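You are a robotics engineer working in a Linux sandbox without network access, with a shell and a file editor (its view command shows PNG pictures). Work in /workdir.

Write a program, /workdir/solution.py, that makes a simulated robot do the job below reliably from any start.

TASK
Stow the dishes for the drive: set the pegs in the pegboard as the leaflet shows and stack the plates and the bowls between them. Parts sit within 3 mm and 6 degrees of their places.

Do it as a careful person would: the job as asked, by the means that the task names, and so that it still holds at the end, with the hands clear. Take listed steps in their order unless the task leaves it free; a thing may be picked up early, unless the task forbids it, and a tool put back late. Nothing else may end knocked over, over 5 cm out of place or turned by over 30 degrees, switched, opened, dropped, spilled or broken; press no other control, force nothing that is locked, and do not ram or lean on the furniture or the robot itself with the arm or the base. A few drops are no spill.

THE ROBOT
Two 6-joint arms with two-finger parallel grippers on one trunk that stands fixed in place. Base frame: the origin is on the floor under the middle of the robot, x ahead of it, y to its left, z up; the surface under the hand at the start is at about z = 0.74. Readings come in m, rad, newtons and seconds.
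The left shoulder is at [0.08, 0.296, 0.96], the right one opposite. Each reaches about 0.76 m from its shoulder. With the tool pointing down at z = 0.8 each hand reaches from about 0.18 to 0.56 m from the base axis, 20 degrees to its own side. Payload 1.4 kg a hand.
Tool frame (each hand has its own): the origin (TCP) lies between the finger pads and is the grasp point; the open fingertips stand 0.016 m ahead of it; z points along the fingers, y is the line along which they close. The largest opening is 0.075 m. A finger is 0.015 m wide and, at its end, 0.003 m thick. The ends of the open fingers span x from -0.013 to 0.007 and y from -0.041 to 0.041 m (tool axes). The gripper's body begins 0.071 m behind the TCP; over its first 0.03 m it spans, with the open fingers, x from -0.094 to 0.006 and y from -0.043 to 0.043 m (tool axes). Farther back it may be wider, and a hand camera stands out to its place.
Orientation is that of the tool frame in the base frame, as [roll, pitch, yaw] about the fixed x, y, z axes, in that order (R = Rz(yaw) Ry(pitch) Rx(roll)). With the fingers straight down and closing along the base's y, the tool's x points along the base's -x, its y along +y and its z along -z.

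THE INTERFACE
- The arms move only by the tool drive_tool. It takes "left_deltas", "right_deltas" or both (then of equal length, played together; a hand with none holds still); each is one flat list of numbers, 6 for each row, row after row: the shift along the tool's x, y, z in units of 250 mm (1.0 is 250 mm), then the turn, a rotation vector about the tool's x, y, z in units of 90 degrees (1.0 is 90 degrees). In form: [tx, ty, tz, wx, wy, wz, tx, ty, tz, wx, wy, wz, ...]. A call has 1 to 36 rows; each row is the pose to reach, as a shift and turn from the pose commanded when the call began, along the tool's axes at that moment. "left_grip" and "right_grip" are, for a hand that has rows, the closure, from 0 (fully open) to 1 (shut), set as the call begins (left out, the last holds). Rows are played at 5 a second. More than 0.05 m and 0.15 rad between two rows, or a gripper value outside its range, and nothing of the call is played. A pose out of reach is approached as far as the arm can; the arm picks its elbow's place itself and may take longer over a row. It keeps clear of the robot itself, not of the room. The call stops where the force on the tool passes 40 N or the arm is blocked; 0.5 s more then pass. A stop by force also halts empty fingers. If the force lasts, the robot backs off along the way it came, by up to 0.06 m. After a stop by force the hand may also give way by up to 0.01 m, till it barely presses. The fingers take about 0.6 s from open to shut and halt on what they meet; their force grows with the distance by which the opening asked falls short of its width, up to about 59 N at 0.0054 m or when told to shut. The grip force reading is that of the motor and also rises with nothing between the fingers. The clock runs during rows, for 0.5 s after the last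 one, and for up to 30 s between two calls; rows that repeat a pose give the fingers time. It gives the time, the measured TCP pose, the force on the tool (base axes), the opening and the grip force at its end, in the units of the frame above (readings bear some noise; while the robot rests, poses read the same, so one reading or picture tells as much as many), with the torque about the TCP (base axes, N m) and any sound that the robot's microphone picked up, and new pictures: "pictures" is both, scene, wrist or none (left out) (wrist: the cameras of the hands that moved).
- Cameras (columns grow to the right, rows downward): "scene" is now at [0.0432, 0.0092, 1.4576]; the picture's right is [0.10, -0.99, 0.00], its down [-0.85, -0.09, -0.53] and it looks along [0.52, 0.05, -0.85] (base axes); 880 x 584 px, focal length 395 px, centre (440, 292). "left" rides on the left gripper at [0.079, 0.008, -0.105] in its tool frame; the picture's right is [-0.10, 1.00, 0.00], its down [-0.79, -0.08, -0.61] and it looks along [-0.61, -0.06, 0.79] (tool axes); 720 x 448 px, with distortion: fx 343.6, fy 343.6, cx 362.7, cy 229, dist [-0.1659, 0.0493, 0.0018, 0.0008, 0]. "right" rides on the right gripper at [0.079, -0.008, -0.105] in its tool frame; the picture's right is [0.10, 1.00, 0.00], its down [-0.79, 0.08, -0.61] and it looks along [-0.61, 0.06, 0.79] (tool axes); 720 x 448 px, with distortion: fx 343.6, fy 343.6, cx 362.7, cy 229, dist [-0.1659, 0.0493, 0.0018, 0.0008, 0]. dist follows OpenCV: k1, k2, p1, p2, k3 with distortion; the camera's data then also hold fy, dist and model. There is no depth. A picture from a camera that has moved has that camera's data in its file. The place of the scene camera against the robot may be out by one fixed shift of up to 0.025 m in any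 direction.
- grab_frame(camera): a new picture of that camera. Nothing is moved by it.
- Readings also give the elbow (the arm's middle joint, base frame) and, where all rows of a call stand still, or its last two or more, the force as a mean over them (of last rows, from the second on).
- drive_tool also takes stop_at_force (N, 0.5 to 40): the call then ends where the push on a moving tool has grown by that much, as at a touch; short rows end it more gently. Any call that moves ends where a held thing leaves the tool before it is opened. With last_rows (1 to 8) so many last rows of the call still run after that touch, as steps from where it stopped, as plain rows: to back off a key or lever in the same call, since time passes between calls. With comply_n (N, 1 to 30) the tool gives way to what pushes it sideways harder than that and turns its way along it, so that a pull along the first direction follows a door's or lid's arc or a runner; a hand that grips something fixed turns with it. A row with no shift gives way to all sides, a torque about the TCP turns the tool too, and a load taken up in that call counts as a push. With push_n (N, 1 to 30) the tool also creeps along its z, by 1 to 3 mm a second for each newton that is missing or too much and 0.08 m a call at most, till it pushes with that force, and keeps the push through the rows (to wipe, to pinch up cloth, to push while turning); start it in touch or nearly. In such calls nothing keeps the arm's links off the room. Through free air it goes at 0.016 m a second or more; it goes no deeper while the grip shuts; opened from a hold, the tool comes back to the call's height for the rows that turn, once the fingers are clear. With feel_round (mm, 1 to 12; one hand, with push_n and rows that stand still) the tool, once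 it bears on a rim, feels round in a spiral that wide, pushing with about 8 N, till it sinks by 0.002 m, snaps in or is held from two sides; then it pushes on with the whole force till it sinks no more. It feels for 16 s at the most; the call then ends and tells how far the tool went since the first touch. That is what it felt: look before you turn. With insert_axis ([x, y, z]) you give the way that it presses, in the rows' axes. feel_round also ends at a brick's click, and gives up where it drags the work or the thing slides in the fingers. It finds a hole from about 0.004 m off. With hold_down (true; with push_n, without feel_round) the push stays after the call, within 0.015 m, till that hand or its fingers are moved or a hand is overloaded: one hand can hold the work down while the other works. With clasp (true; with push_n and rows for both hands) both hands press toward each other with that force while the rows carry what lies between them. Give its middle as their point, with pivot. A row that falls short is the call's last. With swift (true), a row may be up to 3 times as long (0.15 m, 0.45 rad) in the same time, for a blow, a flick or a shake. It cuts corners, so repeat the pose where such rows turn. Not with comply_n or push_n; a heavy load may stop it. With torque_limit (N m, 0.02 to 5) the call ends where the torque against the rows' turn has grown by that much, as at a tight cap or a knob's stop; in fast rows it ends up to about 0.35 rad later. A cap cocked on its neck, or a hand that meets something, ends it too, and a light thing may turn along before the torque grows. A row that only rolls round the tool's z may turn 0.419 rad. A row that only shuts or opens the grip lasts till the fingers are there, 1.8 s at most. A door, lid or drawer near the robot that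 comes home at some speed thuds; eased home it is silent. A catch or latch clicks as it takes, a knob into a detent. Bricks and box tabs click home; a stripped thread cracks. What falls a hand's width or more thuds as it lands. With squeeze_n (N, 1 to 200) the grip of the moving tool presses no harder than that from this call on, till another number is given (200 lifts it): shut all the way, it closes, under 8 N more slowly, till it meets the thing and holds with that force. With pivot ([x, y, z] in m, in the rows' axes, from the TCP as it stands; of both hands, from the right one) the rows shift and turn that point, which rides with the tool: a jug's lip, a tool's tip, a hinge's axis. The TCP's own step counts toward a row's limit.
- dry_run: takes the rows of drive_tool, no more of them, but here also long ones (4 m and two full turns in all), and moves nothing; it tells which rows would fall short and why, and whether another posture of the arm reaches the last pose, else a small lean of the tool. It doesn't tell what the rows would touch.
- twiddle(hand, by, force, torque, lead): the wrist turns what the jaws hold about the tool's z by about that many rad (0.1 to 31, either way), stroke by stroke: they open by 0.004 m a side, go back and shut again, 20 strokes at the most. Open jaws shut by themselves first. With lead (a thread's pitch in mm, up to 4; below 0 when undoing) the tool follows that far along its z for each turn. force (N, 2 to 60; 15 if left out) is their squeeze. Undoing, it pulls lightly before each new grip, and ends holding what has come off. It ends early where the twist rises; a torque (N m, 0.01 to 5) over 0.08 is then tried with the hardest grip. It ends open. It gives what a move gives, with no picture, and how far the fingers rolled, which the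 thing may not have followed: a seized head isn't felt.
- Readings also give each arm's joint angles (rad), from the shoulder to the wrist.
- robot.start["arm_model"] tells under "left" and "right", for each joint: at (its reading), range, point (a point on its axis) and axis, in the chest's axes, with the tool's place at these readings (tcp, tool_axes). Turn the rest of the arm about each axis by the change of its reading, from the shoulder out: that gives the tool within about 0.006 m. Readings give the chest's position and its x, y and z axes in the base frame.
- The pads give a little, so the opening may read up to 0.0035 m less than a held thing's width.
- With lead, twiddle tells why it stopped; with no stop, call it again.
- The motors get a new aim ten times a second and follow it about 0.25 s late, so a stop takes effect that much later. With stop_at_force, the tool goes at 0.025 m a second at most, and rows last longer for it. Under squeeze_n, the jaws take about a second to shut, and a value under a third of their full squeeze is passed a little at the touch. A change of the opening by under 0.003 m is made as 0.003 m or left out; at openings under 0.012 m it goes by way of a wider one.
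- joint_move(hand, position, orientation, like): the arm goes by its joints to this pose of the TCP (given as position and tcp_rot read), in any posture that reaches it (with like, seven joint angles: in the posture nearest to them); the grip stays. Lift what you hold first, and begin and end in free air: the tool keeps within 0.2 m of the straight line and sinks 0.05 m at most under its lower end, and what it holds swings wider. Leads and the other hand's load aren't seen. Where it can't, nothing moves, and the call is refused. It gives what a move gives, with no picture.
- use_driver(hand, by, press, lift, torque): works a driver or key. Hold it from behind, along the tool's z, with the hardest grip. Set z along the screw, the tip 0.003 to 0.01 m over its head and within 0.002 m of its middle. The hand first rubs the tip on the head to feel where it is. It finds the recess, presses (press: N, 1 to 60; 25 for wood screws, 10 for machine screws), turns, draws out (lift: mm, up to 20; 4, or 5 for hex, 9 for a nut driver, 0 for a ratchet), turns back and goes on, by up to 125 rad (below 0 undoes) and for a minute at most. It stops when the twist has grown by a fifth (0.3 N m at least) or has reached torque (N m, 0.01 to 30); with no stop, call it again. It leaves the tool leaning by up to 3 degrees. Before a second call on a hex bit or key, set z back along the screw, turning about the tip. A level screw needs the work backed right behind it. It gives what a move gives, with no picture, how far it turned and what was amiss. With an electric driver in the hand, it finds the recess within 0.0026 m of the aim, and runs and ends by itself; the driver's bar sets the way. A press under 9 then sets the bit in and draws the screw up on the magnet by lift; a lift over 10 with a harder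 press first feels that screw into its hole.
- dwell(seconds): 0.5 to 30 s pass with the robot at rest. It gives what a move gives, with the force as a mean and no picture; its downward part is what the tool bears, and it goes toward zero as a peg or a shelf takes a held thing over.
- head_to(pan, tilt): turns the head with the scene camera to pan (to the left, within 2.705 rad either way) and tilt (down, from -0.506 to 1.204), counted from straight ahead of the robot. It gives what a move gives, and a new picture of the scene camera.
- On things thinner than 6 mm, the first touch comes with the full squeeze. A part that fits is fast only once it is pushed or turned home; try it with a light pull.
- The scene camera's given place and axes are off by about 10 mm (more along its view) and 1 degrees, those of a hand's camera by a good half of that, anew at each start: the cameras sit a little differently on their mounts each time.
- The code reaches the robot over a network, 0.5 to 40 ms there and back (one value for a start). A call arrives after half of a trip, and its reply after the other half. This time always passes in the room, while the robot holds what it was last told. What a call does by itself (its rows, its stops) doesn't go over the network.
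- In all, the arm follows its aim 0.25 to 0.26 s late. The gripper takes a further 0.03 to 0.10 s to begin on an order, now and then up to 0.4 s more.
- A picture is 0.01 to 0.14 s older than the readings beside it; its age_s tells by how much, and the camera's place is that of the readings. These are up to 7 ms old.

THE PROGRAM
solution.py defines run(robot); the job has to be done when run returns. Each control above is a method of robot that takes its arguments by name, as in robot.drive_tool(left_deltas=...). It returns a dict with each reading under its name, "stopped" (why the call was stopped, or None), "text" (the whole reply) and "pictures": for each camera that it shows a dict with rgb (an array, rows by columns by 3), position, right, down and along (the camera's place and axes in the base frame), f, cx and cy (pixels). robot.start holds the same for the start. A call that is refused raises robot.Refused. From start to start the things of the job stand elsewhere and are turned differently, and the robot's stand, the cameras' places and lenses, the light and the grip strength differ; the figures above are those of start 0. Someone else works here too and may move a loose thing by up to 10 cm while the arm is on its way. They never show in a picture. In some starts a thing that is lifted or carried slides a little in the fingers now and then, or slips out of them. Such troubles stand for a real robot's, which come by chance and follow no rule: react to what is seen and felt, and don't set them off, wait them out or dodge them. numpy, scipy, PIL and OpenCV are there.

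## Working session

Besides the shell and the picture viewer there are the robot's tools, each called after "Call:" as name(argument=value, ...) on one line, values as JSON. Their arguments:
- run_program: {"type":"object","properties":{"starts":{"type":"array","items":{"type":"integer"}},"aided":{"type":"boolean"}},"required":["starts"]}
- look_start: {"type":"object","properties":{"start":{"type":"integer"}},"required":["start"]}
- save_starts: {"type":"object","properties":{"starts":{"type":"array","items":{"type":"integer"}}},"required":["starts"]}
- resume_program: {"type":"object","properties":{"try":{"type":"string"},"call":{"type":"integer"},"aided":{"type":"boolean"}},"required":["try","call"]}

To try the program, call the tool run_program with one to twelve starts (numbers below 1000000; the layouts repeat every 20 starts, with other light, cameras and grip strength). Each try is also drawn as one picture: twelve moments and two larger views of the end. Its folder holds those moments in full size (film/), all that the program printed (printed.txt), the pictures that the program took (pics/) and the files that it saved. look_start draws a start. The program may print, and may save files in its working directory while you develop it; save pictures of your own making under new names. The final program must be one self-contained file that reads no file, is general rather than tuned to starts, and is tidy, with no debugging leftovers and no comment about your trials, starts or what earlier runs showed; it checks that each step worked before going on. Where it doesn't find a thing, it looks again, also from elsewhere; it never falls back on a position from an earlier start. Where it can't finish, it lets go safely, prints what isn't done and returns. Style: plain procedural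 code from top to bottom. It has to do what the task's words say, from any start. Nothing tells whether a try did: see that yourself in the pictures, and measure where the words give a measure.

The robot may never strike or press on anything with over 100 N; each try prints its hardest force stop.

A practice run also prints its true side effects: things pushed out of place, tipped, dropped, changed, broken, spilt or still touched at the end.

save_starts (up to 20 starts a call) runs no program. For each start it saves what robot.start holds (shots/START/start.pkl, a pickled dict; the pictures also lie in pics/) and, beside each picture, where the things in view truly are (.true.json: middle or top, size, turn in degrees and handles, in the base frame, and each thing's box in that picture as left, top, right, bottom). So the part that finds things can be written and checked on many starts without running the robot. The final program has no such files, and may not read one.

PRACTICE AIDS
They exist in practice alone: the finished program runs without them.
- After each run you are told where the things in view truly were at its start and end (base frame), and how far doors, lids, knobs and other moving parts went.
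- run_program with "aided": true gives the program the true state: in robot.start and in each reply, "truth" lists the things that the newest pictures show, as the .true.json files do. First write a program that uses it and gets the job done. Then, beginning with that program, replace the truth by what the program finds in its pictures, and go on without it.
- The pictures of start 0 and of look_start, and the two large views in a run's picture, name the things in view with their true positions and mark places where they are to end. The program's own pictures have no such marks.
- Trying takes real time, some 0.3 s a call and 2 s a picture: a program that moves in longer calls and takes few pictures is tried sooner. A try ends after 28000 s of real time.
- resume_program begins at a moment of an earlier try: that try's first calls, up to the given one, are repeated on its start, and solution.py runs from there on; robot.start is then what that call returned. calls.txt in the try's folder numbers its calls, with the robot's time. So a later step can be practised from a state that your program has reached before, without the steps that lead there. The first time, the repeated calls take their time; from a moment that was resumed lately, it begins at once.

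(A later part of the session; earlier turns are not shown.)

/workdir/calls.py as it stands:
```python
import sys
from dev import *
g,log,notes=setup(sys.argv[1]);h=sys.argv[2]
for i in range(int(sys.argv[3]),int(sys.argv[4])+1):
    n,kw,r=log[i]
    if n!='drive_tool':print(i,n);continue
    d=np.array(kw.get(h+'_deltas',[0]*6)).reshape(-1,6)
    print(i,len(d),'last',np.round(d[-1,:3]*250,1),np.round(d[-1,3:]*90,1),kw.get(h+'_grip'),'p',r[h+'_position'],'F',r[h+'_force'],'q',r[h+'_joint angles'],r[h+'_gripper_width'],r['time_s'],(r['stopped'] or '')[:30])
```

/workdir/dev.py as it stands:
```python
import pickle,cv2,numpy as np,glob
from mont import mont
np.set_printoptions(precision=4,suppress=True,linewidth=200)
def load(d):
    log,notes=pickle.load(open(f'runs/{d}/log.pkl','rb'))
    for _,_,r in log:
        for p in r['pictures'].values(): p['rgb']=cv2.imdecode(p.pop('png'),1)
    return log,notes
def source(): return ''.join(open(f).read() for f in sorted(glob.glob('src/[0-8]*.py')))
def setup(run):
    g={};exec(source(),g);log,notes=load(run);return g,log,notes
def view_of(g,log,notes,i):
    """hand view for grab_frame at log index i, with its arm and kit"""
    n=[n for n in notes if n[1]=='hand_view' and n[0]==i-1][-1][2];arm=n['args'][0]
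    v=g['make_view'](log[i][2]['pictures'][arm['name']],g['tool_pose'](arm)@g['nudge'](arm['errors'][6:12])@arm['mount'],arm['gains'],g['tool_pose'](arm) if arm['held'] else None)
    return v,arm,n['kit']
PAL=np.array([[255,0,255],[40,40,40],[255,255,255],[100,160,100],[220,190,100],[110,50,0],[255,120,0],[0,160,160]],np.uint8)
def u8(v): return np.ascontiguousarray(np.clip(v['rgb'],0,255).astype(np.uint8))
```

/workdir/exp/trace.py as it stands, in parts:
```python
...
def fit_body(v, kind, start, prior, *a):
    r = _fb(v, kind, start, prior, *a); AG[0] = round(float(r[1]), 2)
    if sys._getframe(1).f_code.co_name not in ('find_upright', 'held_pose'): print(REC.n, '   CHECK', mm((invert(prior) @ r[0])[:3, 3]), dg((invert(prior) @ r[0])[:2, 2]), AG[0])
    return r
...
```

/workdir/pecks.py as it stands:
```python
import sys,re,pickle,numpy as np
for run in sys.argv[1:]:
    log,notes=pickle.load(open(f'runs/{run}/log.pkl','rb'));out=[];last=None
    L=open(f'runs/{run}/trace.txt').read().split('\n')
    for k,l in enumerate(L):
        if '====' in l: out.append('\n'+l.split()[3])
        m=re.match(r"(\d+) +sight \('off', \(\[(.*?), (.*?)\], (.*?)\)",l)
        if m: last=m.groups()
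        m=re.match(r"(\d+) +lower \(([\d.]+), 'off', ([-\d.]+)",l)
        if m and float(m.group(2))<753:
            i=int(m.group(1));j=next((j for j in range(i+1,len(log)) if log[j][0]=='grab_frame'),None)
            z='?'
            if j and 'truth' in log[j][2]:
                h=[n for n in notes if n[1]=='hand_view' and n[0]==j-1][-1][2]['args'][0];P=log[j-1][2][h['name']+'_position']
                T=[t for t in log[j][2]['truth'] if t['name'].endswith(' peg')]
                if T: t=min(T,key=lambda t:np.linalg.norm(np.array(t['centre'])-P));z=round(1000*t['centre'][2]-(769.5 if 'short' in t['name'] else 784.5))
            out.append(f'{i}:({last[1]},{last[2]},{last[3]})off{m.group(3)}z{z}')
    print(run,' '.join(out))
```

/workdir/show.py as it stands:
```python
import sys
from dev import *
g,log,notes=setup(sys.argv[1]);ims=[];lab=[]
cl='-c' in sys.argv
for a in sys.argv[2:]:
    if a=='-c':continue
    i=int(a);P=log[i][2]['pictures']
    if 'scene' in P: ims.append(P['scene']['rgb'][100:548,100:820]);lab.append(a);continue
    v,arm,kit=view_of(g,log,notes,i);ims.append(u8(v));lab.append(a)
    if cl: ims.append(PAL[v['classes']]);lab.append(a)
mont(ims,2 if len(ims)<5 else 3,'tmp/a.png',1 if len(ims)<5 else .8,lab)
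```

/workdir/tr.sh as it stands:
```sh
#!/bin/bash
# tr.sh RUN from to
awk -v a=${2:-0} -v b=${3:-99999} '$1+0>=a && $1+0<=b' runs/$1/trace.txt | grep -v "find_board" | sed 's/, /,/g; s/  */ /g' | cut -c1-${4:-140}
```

Call:
run_program(starts=[13,7,1,16], aided=true)

```text
start 13: the program ran to its end; ended at 520 s after 406 calls; force stops 0; side effects: none; picture: runs/017_start13/film.png
truly, at the start (base frame, m): dish pegboard middle [0.468, 0.076, 0.747], turned -91.0 degrees; short peg middle [0.333, 0.192, 0.771], turned -90.0 degrees; short peg middle [0.333, 0.112, 0.771], turned -90.0 degrees; short peg middle [0.333, 0.072, 0.771], turned -90.0 degrees; short peg middle [0.333, -0.048, 0.771], turned -90.0 degrees; tall peg middle [0.333, 0.152, 0.786], turned -90.0 degrees; tall peg middle [0.333, 0.032, 0.786], turned -90.0 degrees; tall peg middle [0.333, -0.008, 0.786], turned -90.0 degrees; tall peg middle [0.333, -0.088, 0.786], turned -90.0 degrees; camping plate middle [0.318, 0.371, 0.755], turned -98.0 degrees; camping plate middle [0.506, 0.366, 0.755], turned -98.0 degrees; camping bowl middle [0.338, -0.183, 0.764], turned -83.0 degrees; camping bowl middle [0.39, -0.332, 0.764], turned 34.0 degrees; camping bowl middle [0.556, -0.209, 0.764], turned -75.0 degrees; peg holder middle [0.333, 0.052, 0.748], turned -90.0 degrees
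truly, at the end (base frame, m): dish pegboard middle [0.468, 0.076, 0.747], turned -91.0 degrees; short peg middle [0.412, 0.217, 0.769], turned -145.0 degrees; short peg middle [0.409, 0.097, 0.769], turned -73.0 degrees; short peg middle [0.531, 0.214, 0.769], turned -55.0 degrees; short peg middle [0.529, 0.094, 0.769], turned -118.0 degrees; tall peg middle [0.448, 0.056, 0.784], turned -73.0 degrees; tall peg middle [0.527, 0.014, 0.784], turned -64.0 degrees; tall peg middle [0.486, -0.065, 0.784], turned -82.0 degrees; tall peg middle [0.402, -0.024, 0.787], turned -100.0 degrees; camping plate middle [0.471, 0.157, 0.778], turned 172.0 degrees; camping plate middle [0.471, 0.158, 0.769], turned -126.0 degrees; camping bowl middle [0.454, -0.008, 0.781], turned -71.0 degrees; camping bowl middle [0.39, -0.332, 0.764], turned 34.0 degrees; camping bowl middle [0.556, -0.209, 0.764], turned -75.0 degrees; peg holder middle [0.333, 0.053, 0.748], turned -90.0 degrees; door side cookie middle [0.34, -0.515, 0.801], turned -90.0 degrees
*a, **k)
  File "solution.py", line 1129, in stack_dish
    check_place(kit, arm, kind, spot)
    ~~~~~~~~~~~^^^^^^^^^^^^^^^^^^^^^^
  File "solution.py", line 1091, in check_place
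    raise Trouble(f"the {NAME[kind]} does not sit in its place")
<run_path>.Trouble: the bowl does not sit in its place

END t=520 real=793

start 7: the program ran to its end; ended at 397 s after 296 calls; force stops 0; side effects: none; picture: runs/017_start7/film.png
truly, at the start (base frame, m): dish pegboard middle [0.521, 0.137, 0.747], turned -91.0 degrees; short peg middle [0.35, 0.256, 0.771], turned -86.0 degrees; short peg middle [0.355, 0.176, 0.771], turned -86.0 degrees; short peg middle [0.358, 0.136, 0.771], turned -86.0 degrees; short peg middle [0.367, 0.017, 0.771], turned -86.0 degrees; tall peg middle [0.353, 0.216, 0.786], turned -86.0 degrees; tall peg middle [0.361, 0.097, 0.786], turned -86.0 degrees; tall peg middle [0.364, 0.057, 0.786], turned -86.0 degrees; tall peg middle [0.37, -0.023, 0.786], turned -86.0 degrees; camping plate middle [0.379, 0.413, 0.755], turned -87.0 degrees; camping plate middle [0.63, 0.4, 0.755], turned -87.0 degrees; camping bowl middle [0.331, -0.157, 0.764], turned -90.0 degrees; camping bowl middle [0.505, -0.283, 0.764], turned -95.0 degrees; camping bowl middle [0.495, -0.133, 0.764], turned -90.0 degrees; door side cookie middle [0.39, -0.465, 0.801], turned -90.0 degrees; window side cookie middle [0.465, -0.465, 0.801], turned 90.0 degrees
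truly, at the end (base frame, m): dish pegboard middle [0.521, 0.137, 0.747], turned -91.0 degrees; short peg middle [0.463, 0.278, 0.769], turned -132.0 degrees; short peg middle [0.461, 0.158, 0.769], turned -60.0 degrees; short peg middle [0.581, 0.156, 0.769], turned -61.0 degrees; short peg middle [0.584, 0.275, 0.769], turned -88.0 degrees; tall peg middle [0.5, 0.117, 0.784], turned -95.0 degrees; tall peg middle [0.538, -0.004, 0.784], turned -78.0 degrees; tall peg middle [0.459, 0.038, 0.784], turned -87.0 degrees; tall peg middle [0.579, 0.076, 0.784], turned -71.0 degrees; camping plate middle [0.379, 0.413, 0.755], turned -87.0 degrees; camping plate middle [0.524, 0.218, 0.769], turned -116.0 degrees; camping bowl middle [0.331, -0.157, 0.764], turned -90.0 degrees; camping bowl middle [0.505, -0.283, 0.764], turned -95.0 degrees; camping bowl middle [0.495, -0.133, 0.764], turned -90.0 degrees; peg holder middle [0.359, 0.118, 0.748], turned -86.0 degrees; door side cookie middle [0.39, -0.465, 0.801], turned -90.0 degrees
a, **k)
  File "solution.py", line 1129, in stack_dish
    check_place(kit, arm, kind, spot)
    ~~~~~~~~~~~^^^^^^^^^^^^^^^^^^^^^^
  File "solution.py", line 1091, in check_place
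    raise Trouble(f"the {NAME[kind]} does not sit in its place")
<run_path>.Trouble: the plate does not sit in its place

END t=397 real=574

start 1: the program ran to its end; ended at 172 s after 113 calls; force stops 0; side effects: db short0 is still touched; picture: runs/017_start1/film.png
truly, at the start (base frame, m): dish pegboard middle [0.552, -0.03, 0.747], turned -91.0 degrees; short peg middle [0.386, 0.086, 0.771], turned -98.0 degrees; short peg middle [0.375, 0.007, 0.771], turned -98.0 degrees; short peg middle [0.37, -0.033, 0.771], turned -98.0 degrees; short peg middle [0.354, -0.152, 0.771], turned -98.0 degrees; tall peg middle [0.381, 0.046, 0.786], turned -98.0 degrees; tall peg middle [0.365, -0.073, 0.786], turned -98.0 degrees; tall peg middle [0.36, -0.112, 0.786], turned -98.0 degrees; tall peg middle [0.349, -0.192, 0.786], turned -98.0 degrees; camping plate middle [0.404, 0.231, 0.755], turned -89.0 degrees; camping plate middle [0.596, 0.268, 0.755], turned -78.0 degrees; camping bowl middle [0.376, -0.312, 0.764], turned -87.0 degrees; camping bowl middle [0.578, -0.414, 0.764], turned -80.0 degrees; camping bowl middle [0.519, -0.28, 0.764], turned -93.0 degrees; peg holder middle [0.367, -0.053, 0.748], turned -98.0 degrees
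truly, at the end (base frame, m): dish pegboard middle [0.552, -0.03, 0.747], turned -91.0 degrees; short peg middle [0.592, 0.001, 0.781], turned -72.0 degrees; short peg middle [0.376, 0.007, 0.771], turned -98.0 degrees; short peg middle [0.614, 0.11, 0.769], turned -63.0 degrees; short peg middle [0.355, -0.152, 0.771], turned -98.0 degrees; tall peg middle [0.381, 0.047, 0.786], turned -98.0 degrees; tall peg middle [0.365, -0.072, 0.786], turned -98.0 degrees; tall peg middle [0.36, -0.112, 0.786], turned -98.0 degrees; tall peg middle [0.349, -0.191, 0.786], turned -98.0 degrees; camping plate middle [0.596, 0.268, 0.755], turned -78.0 degrees; camping bowl middle [0.376, -0.312, 0.764], turned -87.0 degrees; camping bowl middle [0.578, -0.414, 0.764], turned -80.0 degrees; camping bowl middle [0.519, -0.28, 0.764], turned -93.0 degrees; peg holder middle [0.368, -0.053, 0.748], turned -98.0 degrees; leaflet middle [0.806, -0.114, 0.873], turned -85.0 degrees; door side cookie middle [0.44, -0.615, 0.801], turned -90.0 degrees
~~~^^^^^^^^^^^^^^^^^^^^^^^^^^
  File "solution.py", line 248, in play
    raise Trouble(f"the {name} arm was held up ({reply['stopped'] or 'out of reach'})")
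<run_path>.Trouble: the left arm was held up (stopped in row 17 (left hand): the arm was blocked; the commanded pose is now the measured one)

END t=172 real=231

start 16: the program ran to its end; ended at 442 s after 325 calls; force stops 0; side effects: db plate1 is still touched; picture: runs/017_start16/film.png
truly, at the start (base frame, m): dish pegboard middle [0.534, -0.043, 0.747], turned -86.0 degrees; short peg middle [0.386, 0.083, 0.771], turned -93.0 degrees; short peg middle [0.382, 0.003, 0.771], turned -93.0 degrees; short peg middle [0.381, -0.037, 0.771], turned -93.0 degrees; short peg middle [0.375, -0.156, 0.771], turned -93.0 degrees; tall peg middle [0.384, 0.043, 0.786], turned -93.0 degrees; tall peg middle [0.379, -0.077, 0.786], turned -93.0 degrees; tall peg middle [0.377, -0.116, 0.786], turned -93.0 degrees; tall peg middle [0.373, -0.196, 0.786], turned -93.0 degrees; camping plate middle [0.402, 0.269, 0.755], turned -86.0 degrees; camping plate middle [0.599, 0.227, 0.755], turned 85.0 degrees; camping bowl middle [0.41, -0.289, 0.764], turned -91.0 degrees; camping bowl middle [0.504, -0.429, 0.764], turned 38.0 degrees; camping bowl middle [0.602, -0.286, 0.764], turned -92.0 degrees; peg holder middle [0.38, -0.057, 0.748], turned -93.0 degrees
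truly, at the end (base frame, m): dish pegboard middle [0.535, -0.043, 0.747], turned -86.0 degrees; short peg middle [0.593, -0.019, 0.769], turned -90.0 degrees; short peg middle [0.465, 0.092, 0.769], turned -71.0 degrees; short peg middle [0.584, 0.101, 0.769], turned -62.0 degrees; short peg middle [0.473, -0.028, 0.769], turned -61.0 degrees; tall peg middle [0.599, -0.098, 0.784], turned -115.0 degrees; tall peg middle [0.516, -0.064, 0.784], turned -97.0 degrees; tall peg middle [0.565, -0.181, 0.784], turned -98.0 degrees; tall peg middle [0.482, -0.147, 0.784], turned -88.0 degrees; camping plate middle [0.528, 0.035, 0.769], turned -115.0 degrees; camping plate middle [0.528, 0.036, 0.794], turned 63.0 degrees; camping bowl middle [0.41, -0.289, 0.764], turned -91.0 degrees; camping bowl middle [0.504, -0.429, 0.764], turned 38.0 degrees; camping bowl middle [0.602, -0.286, 0.764], turned -92.0 degrees; peg holder middle [0.379, -0.057, 0.748], turned -93.0 degrees; leaflet middle [0.799, -0.083, 0.873], turned -86.0 degrees
a, **k)
  File "solution.py", line 1129, in stack_dish
    check_place(kit, arm, kind, spot)
    ~~~~~~~~~~~^^^^^^^^^^^^^^^^^^^^^^
  File "solution.py", line 1091, in check_place
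    raise Trouble(f"the {NAME[kind]} does not sit in its place")
<run_path>.Trouble: the plate does not sit in its place

END t=442 real=648
```

```bash
cd /workdir; python3 pecks.py 017_start13 017_start7 017_start16 017_start1 | tr '\n' ' '; echo; grep -h "====" runs/017_start13/trace.txt | tail -3; ./tr.sh 017_start13 290 410 | grep -v "settle"
```

```text
017_start13  short 46:(-0.5,0.3,-7.8)off0.3z0  short 67:(0.5,0.4,-9.4)off-0.2z0  short 93:(0.4,0.1,-6.1)off2.3z0  short 120:(-0.1,-0.7,-5.4)off-1.8z0  tall 149:(-0.0,-0.2,-9.3)off0.8z0  tall 176:(0.5,-0.1,-7.9)off0.9z0  tall 204:(0.6,0.1,-5.3)off-2.4z0  tall 243:(0.4,0.2,-10.4)off4.1z10 254:(0.2,0.6,-4.5)off3.3z10 273:(0.7,-0.4,-3.7)off3.1z10 285:(0.3,0.2,-4.3)off3.8z0  plate  plate  bowl 017_start7  short 54:(0.5,0.1,-4.3)off2.8z0  short 76:(0.0,-0.6,-6.5)off2.5z0  short 99:(-0.6,0.1,-6.9)off-2.6z0  short 121:(-0.2,-0.1,-9.0)off2.3z0  tall 146:(-0.2,0.1,-10.0)off3.1z0  tall 203:(0.2,-0.4,-9.7)off-4.6z0  tall 227:(-0.2,-0.1,-6.9)off-0.3z0  tall 254:(-0.2,0.2,-9.8)off-0.3z0  plate 017_start16  short 43:(-0.2,0.1,-7.2)off0.4z0  short 76:(0.2,-0.0,-4.9)off-0.3z0  short 109:(0.6,0.0,-5.5)off-1.8z0  short 137:(-0.1,-0.7,-9.1)off1.5z0  tall 157:(-0.3,-0.2,-10.6)off1.4z0  tall 179:(-0.2,-0.7,-6.0)off-1.3z0  tall 215:(0.3,0.6,-9.6)off-5.0z0  tall 249:(-0.0,-0.4,-11.0)off-1.0z0  plate  plate 017_start1  short 44:(-0.6,0.4,-7.5)off-0.6z0  short 
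291 transfer ======== plate t=376 real=564
329 transfer ======== plate t=423 real=641
369 transfer ======== bowl t=473 real=716
291 CHECK [1.1,-1.0,-1.4] [-0.4,0.2] 0.78
291 transfer ======== plate t=376 real=564
291 plan ('left',1.8,[501.2,369.8,770.5],[464.9,160.4,784.3],-8.6)
294 find_upright [[-0.7,2.8,0.2]]
297 set_fingers (1.7,51.3)
301 CHECK [1.3,-2.2,6.1] [0.6,-5.5] 0.62
301 track_board ([-1.5,-0.1,0.6],[-0.1,0.1,0.1])
301 sight ('off',([1.4,2.1],-4.6),'thing',[-0.1,-3.2,4.6],'axis',[-4.7,-2.3],'hold',[2.1,63.4,34.0],0.62)
305 CHECK [1.8,-1.5,5.7] [0.2,-5.9] 0.61
305 track_board ([2.3,1.7,0.7],[-0.1,0.1,0.1])
305 sight ('off',([1.0,3.1],-0.2),'thing',[-0.9,-3.2,0.2],'axis',[-1.2,0.1],'hold',[1.6,63.8,34.8],0.61)
309 CHECK [1.5,-1.7,5.9] [0.3,-5.8] 0.62
309 track_board ([0.1,0.0,0.1],[-0.1,0.0,-0.0])
309 sight ('off',([0.4,-1.1],-2.7),'thing',[0.3,0.5,2.7],'axis',[-1.7,-0.8],'hold',[1.9,63.7,34.4],0.62)
310 CHECK [1.5,-1.8,5.9] [0.3,-5.8] 0.61
310 track_board ([0.0,-0.1,-0.0],[-0.1,-0.0,-0.0])
310 sight ('off',([5.1,-4.7],-18.7),'thing',[0.2,0.5,18.7],'axis',[-1.7,-0.9],'hold',[1.9,63.7,34.4],0.61)
317 CHECK [1.5,-1.8,5.9] [0.4,-5.7] 0.62
317 track_board ([-1.0,0.4,-0.0],[-0.0,-0.0,0.1])
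317 sight ('off',([-1.4,0.4],1.0),'thing',[1.1,-0.1,-1.0],'axis',[-0.5,-1.4],'hold',[1.9,63.6,34.4],0.62)
318 CHECK [1.5,-1.8,5.9] [0.4,-5.7] 0.63
318 track_board ([0.0,0.1,0.1],[-0.0,0.0,0.0])
318 sight ('off',([3.7,-3.5],-14.8),'thing',[1.1,-0.3,14.8],'axis',[-0.5,-1.4],'hold',[1.9,63.6,34.5],0.63)
323 CHECK [1.5,-2.2,6.0] [0.6,-5.5] 0.67
323 track_board ([0.9,1.4,-0.4],[0.1,0.1,1.6])
323 sight ('off',([-0.8,0.7],-4.4),'thing',[2.3,-2.0,4.4],'axis',[0.0,-1.6],'hold',[1.9,63.4,34.1],0.67)
325 lower (783.0,'off',2.1,[464.2,163.3,785.1])
325 let_go [464.2,163.3,785.1]
327 set_fingers (15.6,0.1)
329 track_board None
329 CHECK [1.6,-1.9,-0.1] [-0.8,-0.3] 0.7
329 transfer ======== plate t=423 real=641
329 plan ('left',2.4,[313.5,375.3,770.6],[464.9,160.4,794.8],-8.6)
332 find_upright [[-0.3,1.9,0.2]]
335 set_fingers (2.2,51.2)
339 CHECK [0.3,-0.1,6.3] [0.4,-5.2] 0.61
339 track_board None
339 sight ('off',([6.1,-4.6],-1.6),'thing',[-5.7,4.2,1.6],'axis',[-3.5,-3.2],'hold',[2.9,63.6,33.8],0.61)
344 CHECK [0.2,-0.3,6.4] [0.4,-5.2] 0.59
344 track_board ([0.6,1.1,0.1],[-0.1,0.0,0.2])
344 sight ('off',([0.1,1.6],-5.1),'thing',[1.3,-2.6,5.1],'axis',[-1.1,-0.7],'hold',[2.9,63.5,33.7],0.59)
345 CHECK [0.3,-0.3,6.4] [0.4,-5.2] 0.59
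345 track_board ([-0.2,0.3,0.1],[-0.1,0.0,0.1])
345 sight ('off',([3.2,-0.6],-17.6),'thing',[1.5,-3.1,17.6],'axis',[-1.1,-0.8],'hold',[2.9,63.5,33.7],0.59)
352 CHECK [0.6,0.2,6.1] [0.3,-5.5] 0.63
352 track_board None
352 sight ('off',([-0.0,-0.8],2.1),'thing',[-0.6,1.3,-2.1],'axis',[0.1,-2.5],'hold',[2.6,63.7,34.2],0.63)
353 CHECK [1.0,0.5,5.8] [0.1,-5.7] 0.62
353 track_board None
353 sight ('off',([3.3,-3.4],-10.0),'thing',[-0.2,1.0,10.0],'axis',[-0.1,-2.5],'hold',[2.3,63.9,34.7],0.62)
360 CHECK [0.5,0.2,6.1] [0.3,-5.4] 0.62
360 track_board None
360 sight ('off',([0.1,-1.2],-3.1),'thing',[0.8,0.5,3.1],'axis',[0.3,-2.4],'hold',[2.7,63.7,34.2],0.62)
364 CHECK [0.5,0.1,6.1] [0.3,-5.4] 0.64
364 track_board None
364 sight ('off',([0.0,0.9],-2.6),'thing',[0.8,-1.6,2.6],'axis',[0.4,-2.0],'hold',[2.7,63.7,34.2],0.64)
365 lower (797.7,'off',-0.2,[464.5,162.0,797.5])
365 let_go [464.5,162.0,797.5]
367 set_fingers (16.2,0.1)
369 track_board None
369 CHECK [0.4,-0.8,-0.7] [-0.6,-0.3] 0.72
369 transfer ======== bowl t=473 real=716
369 plan ('left',1.2,[333.1,-178.7,788.0],[461.4,0.5,801.8],-9.1)
372 find_upright [[-3.4,-2.7,2.8]]
379 set_fingers (2.4,51.3)
383 CHECK [1.0,0.9,0.9] [-0.0,0.9] 0.66
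383 track_board ([-0.2,-1.3,0.6],[-0.3,0.0,-0.1])
383 sight ('off',([-1.0,-1.4],1.5),'thing',[0.6,1.6,-1.5],'axis',[0.3,0.7],'hold',[-0.2,-44.8,24.2],0.66)
384 CHECK [1.0,0.9,0.9] [0.0,0.9] 0.68
384 track_board ([0.1,-0.0,-0.0],[-0.0,0.0,-0.0])
384 sight ('off',([4.0,-3.7],-20.5),'thing',[0.6,1.5,20.5],'axis',[0.3,0.7],'hold',[-0.2,-44.8,24.1],0.68)
390 CHECK [0.9,0.8,0.9] [0.0,0.8] 0.68
390 track_board ([-0.7,-0.4,0.4],[-0.0,-0.1,-0.2])
390 sight ('off',([-1.3,-0.4],1.1),'thing',[1.1,0.5,-1.1],'axis',[1.4,0.2],'hold',[-0.1,-44.9,24.1],0.68)
391 CHECK [0.9,0.7,0.9] [-0.0,0.8] 0.68
391 track_board ([0.0,0.0,-0.0],[-0.0,0.0,-0.0])
391 sight ('off',([4.5,-2.9],-20.9),'thing',[1.1,0.4,20.9],'axis',[1.3,0.1],'hold',[-0.1,-45.0,24.2],0.68)
395 CHECK [0.9,1.3,1.2] [0.3,1.1] 0.63
395 track_board ([0.0,-0.4,-0.1],[-0.1,-0.1,0.3])
395 sight ('off',([-0.3,-1.2],-1.0),'thing',[0.5,1.1,1.0],'axis',[2.7,0.1],'hold',[-0.2,-44.6,23.7],0.63)
400 CHECK [1.0,1.4,1.1] [0.4,1.2] 0.65
400 track_board ([0.2,0.2,0.0],[-0.1,-0.2,-0.0])
400 sight ('off',([0.9,0.2],-2.1),'thing',[-0.2,-0.5,2.1],'axis',[3.2,0.6],'hold',[-0.3,-44.4,23.7],0.65)
402 lower (801.4,'off',2.7,[459.6,-1.7,804.1])
402 let_go [459.6,-1.7,804.1]
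404 set_fingers (16.2,0.0)
406 track_board ([1.9,2.1,1.3],[-0.0,-0.3,0.1])
406 CHECK [-8.9,-4.7,2.0] [6.1,1.2] 0.79
```

View /workdir/runs/017_start13/film.png

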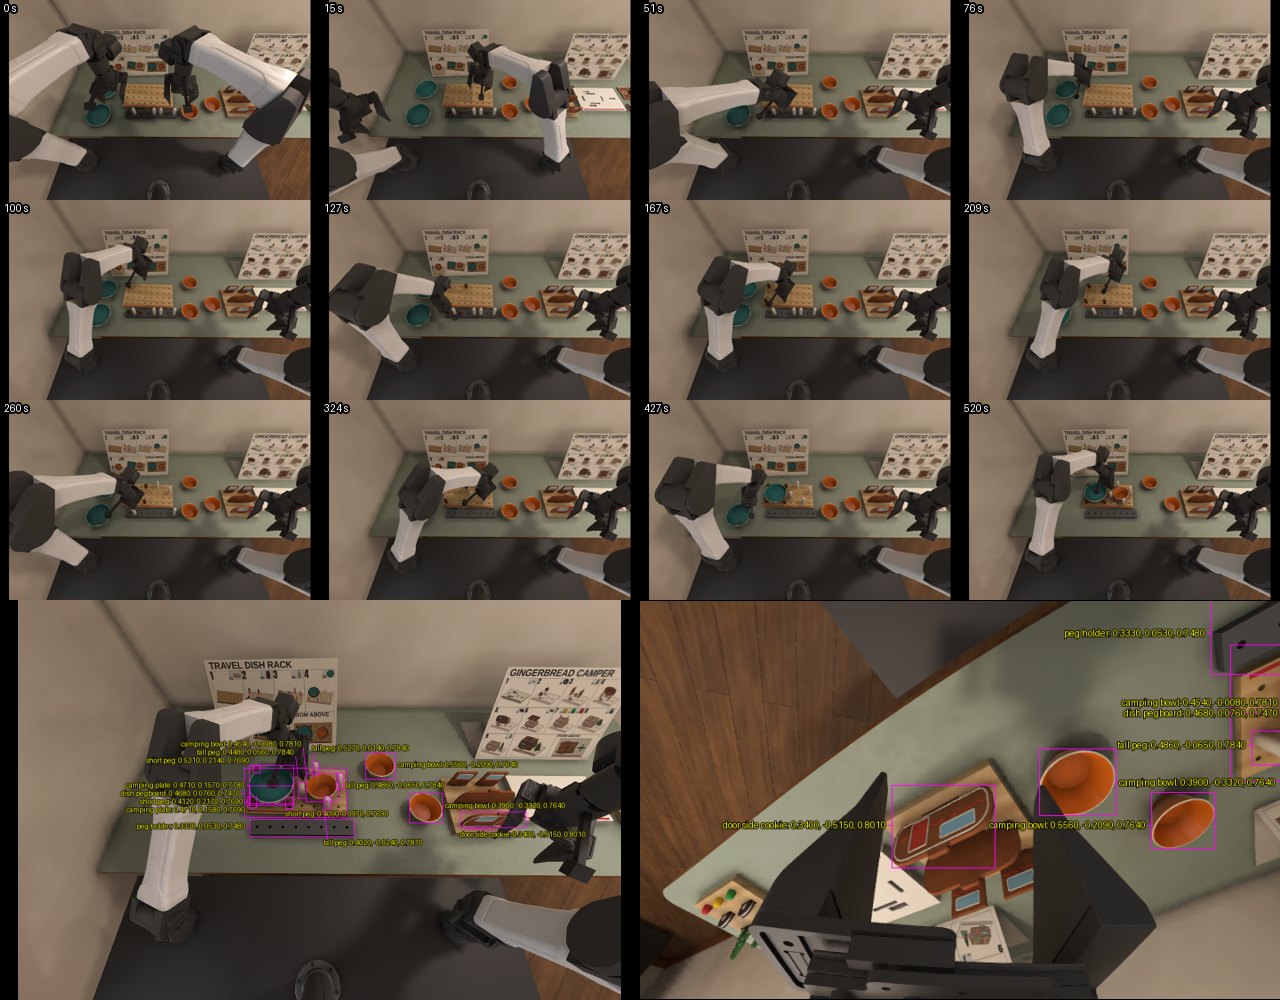

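```bash
cd /workdir && python3 show.py 017_start13 294 301 323 329 364 372 383 400 406
```

```text
(no output)
```

View /workdir/tmp/a.png

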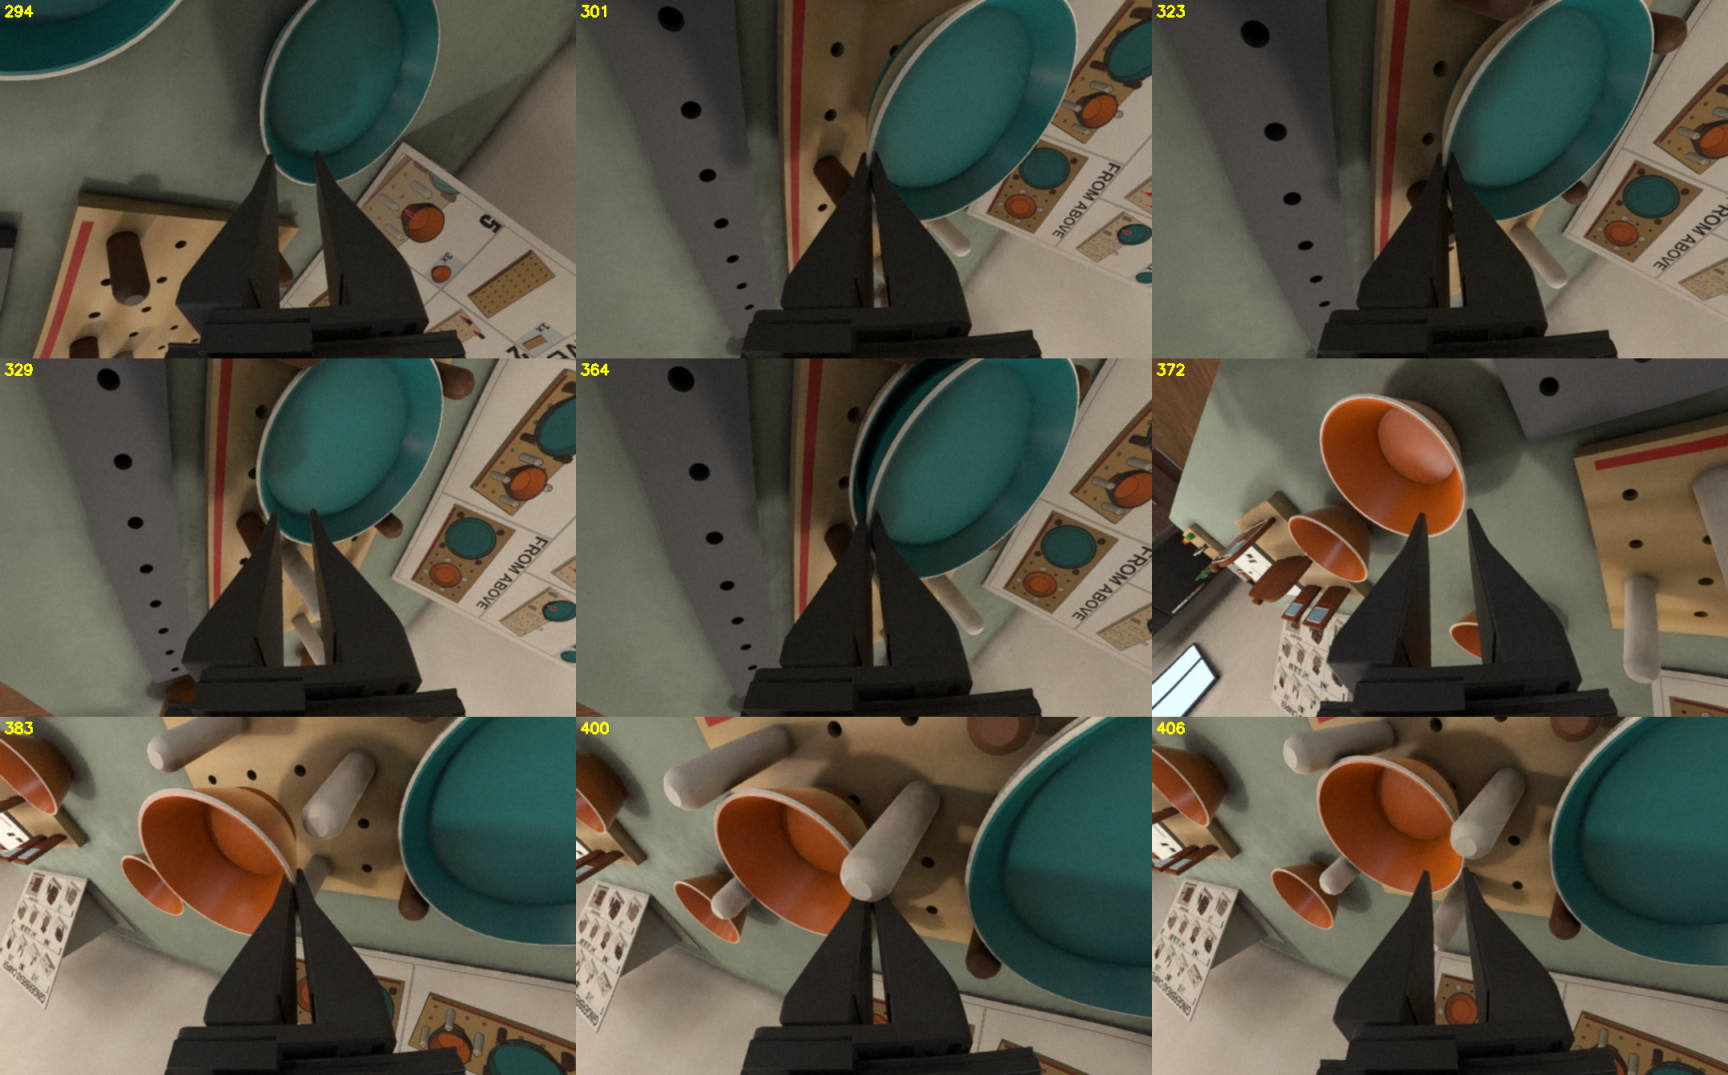

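```bash
cd /workdir && python3 calls.py 017_start13 left 399 406 | sed 's/, /,/g; s/  */ /g' | cut -c1-200; ./tr.sh 017_start7 285 300 | grep -v settle;  ./tr.sh 017_start16 305 330 | grep -v settle; ./tr.sh 017_start1 50 120 | tail -32;python3 calls.py 017_start1 left 108 113 | sed 's/, /,/g; s/  */ /g' | cut -c1-200
```

```text
399 3 last [-3.9 3.6 0.7] [-1.3 -1. 0.3] None p [0.4715,0.0381,0.8069] F [-5.0,2.3,0.9] q [0.41,0.887,0.0,1.309,0.656,1.175,0.3] 0.0022 512.0 
400 grab_frame
401 4 last [7.4 3.2 6. ] [ 0.1 1.7 -0.7] None p [0.4709,0.0379,0.8057] F [-3.1,1.6,2.3] q [0.41,0.89,0.0,1.309,0.656,1.175,0.3] 0.0022 513.5 
402 3 last [2.1 1.9 3.3] [-0.1 0.5 -0.2] None p [0.4708,0.038,0.8054] F [-6.1,3.6,3.4] q [0.41,0.89,0.0,1.309,0.656,1.175,0.302] 0.0022 514.6 
403 2 last [-5.2 -5.5 -8.9] [ 0.4 -1.2 0.5] None p [0.4711,0.0382,0.806] F [-4.4,2.4,2.2] q [0.41,0.89,0.0,1.309,0.656,1.175,0.3] 0.0022 515.5 
404 4 last [-0.1 -0.2 -0.3] [ 0. -0. 0.] 0.7866666666666666 p [0.4711,0.0381,0.806] F [1.2,0.5,1.2] q [0.41,0.89,0.0,1.309,0.656,1.175,0.3] 0.0162 517.0 
405 10 last [-15.4 -21.7 -55.7] [ 0.6 -2.4 1.4] None p [0.4697,0.0422,0.8403] F [-0.7,-1.6,-3.9] q [0.405,0.833,0.0,1.269,0.761,1.175,0.29] 0.0162 519.5 
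406 grab_frame
291 CHECK [2.2,-1.7,6.7] [0.6,-5.7] 0.82
291 track_board None
291 sight ('off',([-0.7,0.3],-1.9),'thing',[1.4,-0.6,1.8],'axis',[0.6,-1.4],'hold',[1.0,63.7,33.3],0.82)
292 lower (783.7,'off',2.3,[527.8,215.9,786.0])
292 let_go [527.8,215.9,786.0]
294 set_fingers (16.4,0.1)
296 track_board ([-1.3,1.7,-0.3],[0.1,0.3,1.9])
296 CHECK [5.5,-1.8,-0.8] [-0.7,-0.1] 0.77
305 CHECK [1.1,-5.1,7.9] [-0.2,-5.1] 0.75
305 track_board None
305 sight ('off',([-1.9,0.8],-4.3),'thing',[2.6,-1.7,4.3],'axis',[-1.3,1.1],'hold',[-0.5,63.9,28.3],0.75)
306 CHECK [1.1,-5.1,7.9] [-0.3,-5.1] 0.75
306 track_board None
306 sight ('off',([0.4,-1.4],-16.7),'thing',[2.7,-1.8,16.7],'axis',[-1.3,1.2],'hold',[-0.6,63.9,28.3],0.75)
310 CHECK [0.9,-5.6,8.0] [0.0,-4.9] 0.74
310 track_board None
310 sight ('off',([0.6,-0.6],-1.2),'thing',[-0.3,0.3,1.2],'axis',[0.6,-0.3],'hold',[-0.4,63.6,27.9],0.74)
311 CHECK [0.9,-5.6,8.0] [0.1,-4.9] 0.75
311 track_board None
311 sight ('off',([3.3,-3.1],-13.8),'thing',[-0.3,0.3,13.8],'axis',[0.6,-0.3],'hold',[-0.4,63.6,27.9],0.75)
319 CHECK [0.9,-5.7,8.1] [0.1,-4.8] 0.74
319 track_board None
319 sight ('off',([-0.7,0.2],-2.9),'thing',[1.3,-0.9,2.9],'axis',[0.7,-0.4],'hold',[-0.4,63.5,27.8],0.74)
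321 lower (797.8,'off',-0.8,[535.6,37.2,797.0])
321 let_go [535.6,37.2,797.0]
323 set_fingers (16.5,0.5)
325 track_board ([1.4,-2.9,1.2],[-0.4,-0.0,-0.1])
325 CHECK [-3.3,4.5,1.2] [1.6,-0.3] 0.26
107 CHECK [1.7,-0.1,0.2] [0.1,-0.1] 0.25
107 CHECK [-2.9,-0.1,0.7] [0.6,0.1] 0.23
107 CHECK [-2.8,0.1,1.0] [0.8,0.1] 0.31
107 CHECK [-0.7,0.5,1.0] [0.4,0.0] 0.27
107 CHECK [2.8,0.4,1.1] [-0.1,-0.1] 0.26
107 CHECK [3.6,-0.0,2.3] [0.1,0.1] 0.23
107 CHECK [3.1,0.1,3.6] [0.8,0.1] 0.15
107 CHECK [-0.8,-0.1,2.4] [-0.3,-0.1] 0.06
107 CHECK [-8.3,0.0,7.3] [2.6,0.0] 0.23
107 CHECK [-4.3,0.0,5.3] [1.4,0.1] 0.3
107 CHECK [-2.2,0.3,5.0] [0.7,0.0] 0.29
107 CHECK [4.4,-0.1,1.9] [0.2,-0.0] 0.34
107 CHECK [5.9,0.1,-0.3] [0.4,-0.0] 0.18
107 CHECK [0.0,0.0,0.3] [0.0,0.0] 0.02
107 CHECK [-0.0,-0.0,-0.5] [-0.0,-0.0] 0.0
107 CHECK [-4.0,-0.3,2.4] [0.1,0.0] 0.33
107 CHECK [-2.0,-0.2,3.9] [0.2,0.0] 0.36
107 CHECK [0.0,-0.2,4.9] [0.3,0.0] 0.38
107 CHECK [1.9,-0.1,0.4] [0.1,-0.0] 0.23
107 CHECK [3.7,-0.0,-0.5] [0.3,-0.0] 0.22
107 CHECK [5.0,0.0,-0.1] [0.4,-0.0] 0.2
107 CHECK [0.0,-0.0,-0.8] [-0.0,-0.0] 0.04
107 CHECK [-3.8,-0.3,5.3] [0.1,-0.0] 0.33
107 CHECK [-1.9,-0.3,6.5] [-0.1,-0.0] 0.35
107 CHECK [-2.0,-0.2,0.8] [-0.1,-0.0] 0.25
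107 CHECK [-0.4,-0.2,-0.7] [-0.1,-0.0] 0.25
107 CHECK [1.4,-0.1,-0.3] [0.1,-0.1] 0.25
107 CHECK [2.6,-0.1,0.5] [0.2,-0.1] 0.23
107 CHECK [3.4,-0.1,-0.3] [0.4,-0.1] 0.22
107 sight ('off',([-3.0,1.7],8.4),'thing',[-0.3,0.2,2.6],'axis',[-4.3,1.6],'hold',[13.5,-0.1,31.1],0.22)
111 lower (772.2,'off',20.4,[613.2,-41.9,792.7])
113 !! stopped in row 17 (left hand): the arm was blocked; the commanded pose is now the measured one []
108 8 last [-40.4 -1.3 -30.6] [ 0.3 -5.2 -0.2] None p [0.6147,-0.0299,0.8285] F [-1.0,0.3,-3.8] q [0.545,1.26,0.0,0.555,0.625,1.62,0.068] 0.0185 155.9 
109 5 last [-13. -0.1 -10.9] [-0. -1.3 -0.1] None p [0.6172,-0.0311,0.8483] F [-2.2,0.3,-3.7] q [0.545,1.23,0.0,0.545,0.637,1.62,0.068] 0.0185 157.4 
110 4 last [42.2 1.6 28.7] [-0.4 4.9 0.2] None p [0.6128,-0.0294,0.8346] F [4.4,-2.5,2.4] q [0.545,1.248,0.0,0.552,0.644,1.62,0.07] 0.0185 158.8 
111 4 last [-36.3 -0.9 -32.1] [ 0.3 -4.1 -0.2] None p [0.617,-0.0305,0.8554] F [12.5,-7.9,-0.9] q [0.543,1.232,0.0,0.513,0.668,1.62,0.068] 0.0185 160.1 
112 36 last [169.4 8.8 40.1] [-1.3 26.9 0.6] None p [0.5934,-0.0198,0.8134] F [-7.5,5.5,12.7] q [0.545,1.274,0.0,0.538,0.74,1.606,0.072] 0.0185 167.8 
113 19 last [54.7 2.5 37.1] [-0.4 10.5 0.2] None p [0.597,-0.0206,0.8106] F [-0.7,0.4,1.7] q [0.545,1.312,0.0,0.471,0.764,1.613,0.07] 0.0185 171.7 stopped in row 17 (left hand):
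```

```bash
cd /workdir && sed -i "s/not in ('find_upright', 'held_pose')/not in ('find_upright', 'held_pose', 'fit')/" exp/trace.py; sed -i 's/grep -v "find_board"/grep -v "find_board" | awk -v k="$5" '"'"'!($2=="CHECK" \&\& k=="n")'"'"'/' tr.sh; ./tr.sh 017_start1 48 120 140 n; python3 calls.py 017_start1 left 88 107 | sed 's/, /,/g; s/  */ /g' | cut -c1-170;  python3 show.py 017_start16 305 319 325
```

```text
48 set_fingers (31.8,0.2)
50 transfer ======== short t=81 real=105
50 plan ('left',1.4,[373.8,66.2,756.1],[600.5,-29.9,754.0],-35.0)
53 find_upright [[-2.3,-0.9,-0.7],[-0.1,-4.3,1.8]]
54 settle ([1.0,1.4],-1.4)
56 settle ([-0.4,-0.9],-1.6)
58 set_fingers (18.5,57.8)
62 sight ('off',([-2.9,3.6],-28.9),'thing',[9.3,-7.7,39.9],'axis',[-3.1,1.8],'hold',[14.0,-0.1,32.0],0.47)
63 settle ([2.1,1.6],-17.5)
67 settle ([-2.8,3.8],-29.5)
68 sight ('off',([-3.0,1.0],-28.4),'thing',[9.5,-5.2,39.4],'axis',[-2.5,0.9],'hold',[14.0,-0.1,31.9],0.49)
68 settle ([-3.0,1.0],-20.4)
72 settle ([-0.8,-0.2],-5.1)
72 settle ([-0.6,-0.3],-13.1)
76 settle ([-4.7,2.5],-26.7)
77 sight ('off',([-4.8,2.2],-25.2),'thing',[10.6,-6.0,36.1],'axis',[-2.2,0.7],'hold',[14.1,-0.1,31.8],0.51)
77 settle ([-4.8,2.2],-17.2)
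81 settle ([-3.4,1.1],-12.8)
81 settle ([-3.3,1.1],-20.8)
84 settle ([-7.9,4.4],-39.6)
85 sight ('off',([-6.1,2.9],-38.5),'thing',[14.2,-8.2,49.5],'axis',[-3.0,1.3],'hold',[14.0,-0.1,31.9],0.5)
85 settle ([-6.1,2.9],-30.5)
89 settle ([-7.5,3.1],-26.2)
89 settle ([-7.5,3.0],-34.2)
93 settle ([-5.8,4.0],-43.6)
94 sight ('off',([-2.3,3.3],-42.6),'thing',[11.0,-8.8,53.6],'axis',[-2.7,1.5],'hold',[14.0,-0.1,31.8],0.49)
94 settle ([-2.3,3.3],-34.6)
98 settle ([4.4,-0.7],11.0)
98 settle ([5.0,-1.0],3.0)
101 settle ([1.7,-1.6],1.2)
102 sight ('off',([0.6,-1.9],-2.4),'thing',[0.2,1.2,13.4],'axis',[0.9,-1.4],'hold',[14.1,-0.1,31.7],0.51)
102 settle ([0.6,-1.9],-2.4)
106 settle ([-1.5,1.3],8.2)
107 sight ('off',([-3.0,1.7],8.4),'thing',[-0.3,0.2,2.6],'axis',[-4.3,1.6],'hold',[13.5,-0.1,31.1],0.22)
111 lower (772.2,'off',20.4,[613.2,-41.9,792.7])
113 !! stopped in row 17 (left hand): the arm was blocked; the commanded pose is now the measured one []
88 6 last [53.2 0.6 27.5] [0.1 7. 0.3] None p [0.6178,-0.0319,0.8388] F [-7.6,4.3,0.4] q [0.545,1.237,0.0,0.572,0.604,1.616,0.07] 0.0185 132.7 
89 4 last [-40.7 -0.3 -31.8] [-0.1 -5.1 -0.2] None p [0.6229,-0.0337,0.8563] F [-2.7,1.0,-3.7] q [0.543,1.22,0.0,0.553,0.606,1.618,0.068] 0.0185 134.1 
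90 4 last [13.6 -1.1 1.7] [0.5 2.8 0.1] None p [0.6176,-0.0319,0.8627] F [-6.9,4.3,-2.3] q [0.543,1.211,0.0,0.534,0.653,1.614,0.068] 0.0185 135.4 
91 3 last [-17.6 -2. -1.5] [ 0.5 -3.5 -0.1] None p [0.6227,-0.0357,0.8647] F [-6.0,3.3,-1.5] q [0.543,1.211,0.0,0.541,0.618,1.607,0.068] 0.0185 136.5 
92 4 last [12.5 5.3 -2.7] [-1.7 3. 0.1] None p [0.62,-0.0343,0.8634] F [10.0,-6.1,0.0] q [0.543,1.22,0.0,0.518,0.648,1.609,0.068] 0.0185 137.8 
93 3 last [-15. -2.4 -0.9] [ 0.7 -3. -0.1] None p [0.6225,-0.0352,0.8658] F [1.4,-0.4,-1.5] q [0.543,1.213,0.0,0.532,0.627,1.609,0.068] 0.0185 138.9 
94 grab_frame
95 9 last [68.2 5.6 33.7] [-1.4 8.8 0.4] None p [0.6139,-0.0297,0.8319] F [-2.0,1.3,1.5] q [0.545,1.26,0.0,0.538,0.646,1.614,0.07] 0.0185 141.4 
96 3 last [ 4.5 -1.4 5.2] [0.5 0.3 0. ] None p [0.6101,-0.028,0.8227] F [2.0,-0.6,3.0] q [0.545,1.269,0.0,0.548,0.649,1.614,0.07] 0.0185 142.5 
97 3 last [-8.8 -0.6 -3.6] [ 0.1 -1.6 -0.1] None p [0.6126,-0.029,0.8238] F [4.0,-3.3,2.4] q [0.543,1.269,0.0,0.55,0.635,1.614,0.07] 0.0185 143.6 
98 3 last [ 9.7 0.7 -1.6] [-0.1 2.3 0.1] None p [0.6098,-0.0279,0.8186] F [3.3,-2.0,1.3] q [0.545,1.271,0.0,0.559,0.639,1.614,0.07] 0.0185 144.8 
99 4 last [-9.3 1.9 3.5] [-0.8 -2.6 -0.1] None p [0.6142,-0.0286,0.8198] F [5.1,-2.3,2.3] q [0.543,1.272,0.0,0.559,0.62,1.618,0.07] 0.0185 146.1 
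100 3 last [ 2.6 1.1 -0.5] [-0.3 0.6 0. ] None p [0.6141,-0.0276,0.82] F [0.9,-1.1,0.7] q [0.545,1.272,0.0,0.559,0.62,1.627,0.07] 0.0185 147.2 
101 3 last [ 0.7 -4.5 -0.1] [1.6 0.2 0. ] None p [0.6128,-0.0276,0.8206] F [-14.5,9.7,-0.2] q [0.543,1.262,0.0,0.572,0.618,1.621,0.07] 0.0185 148.3 
102 grab_frame
103 3 last [-1.6 -1.2 0.6] [ 0.4 -0.6 -0. ] None p [0.613,-0.0288,0.8153] F [8.6,-5.1,0.3] q [0.543,1.279,0.0,0.559,0.616,1.618,0.07] 0.0185 149.6 
104 3 last [-4.3 1.1 -0.7] [-0.4 -0.8 -0. ] None p [0.6128,-0.0293,0.8172] F [-11.0,6.9,0.2] q [0.545,1.271,0.0,0.569,0.611,1.618,0.07] 0.0185 150.7 
105 3 last [ 4.2 -1.6 -0.1] [0.5 0.9 0.1] None p [0.6122,-0.0295,0.8094] F [9.1,-4.5,0.2] q [0.545,1.286,0.0,0.569,0.604,1.618,0.07] 0.0185 151.8 
106 3 last [ 4.6 1.6 -0.9] [-0.6 1.1 0.1] None p [0.6122,-0.0288,0.81] F [1.4,-1.1,-0.3] q [0.545,1.283,0.0,0.574,0.602,1.618,0.07] 0.0185 152.9 
107 grab_frame
```

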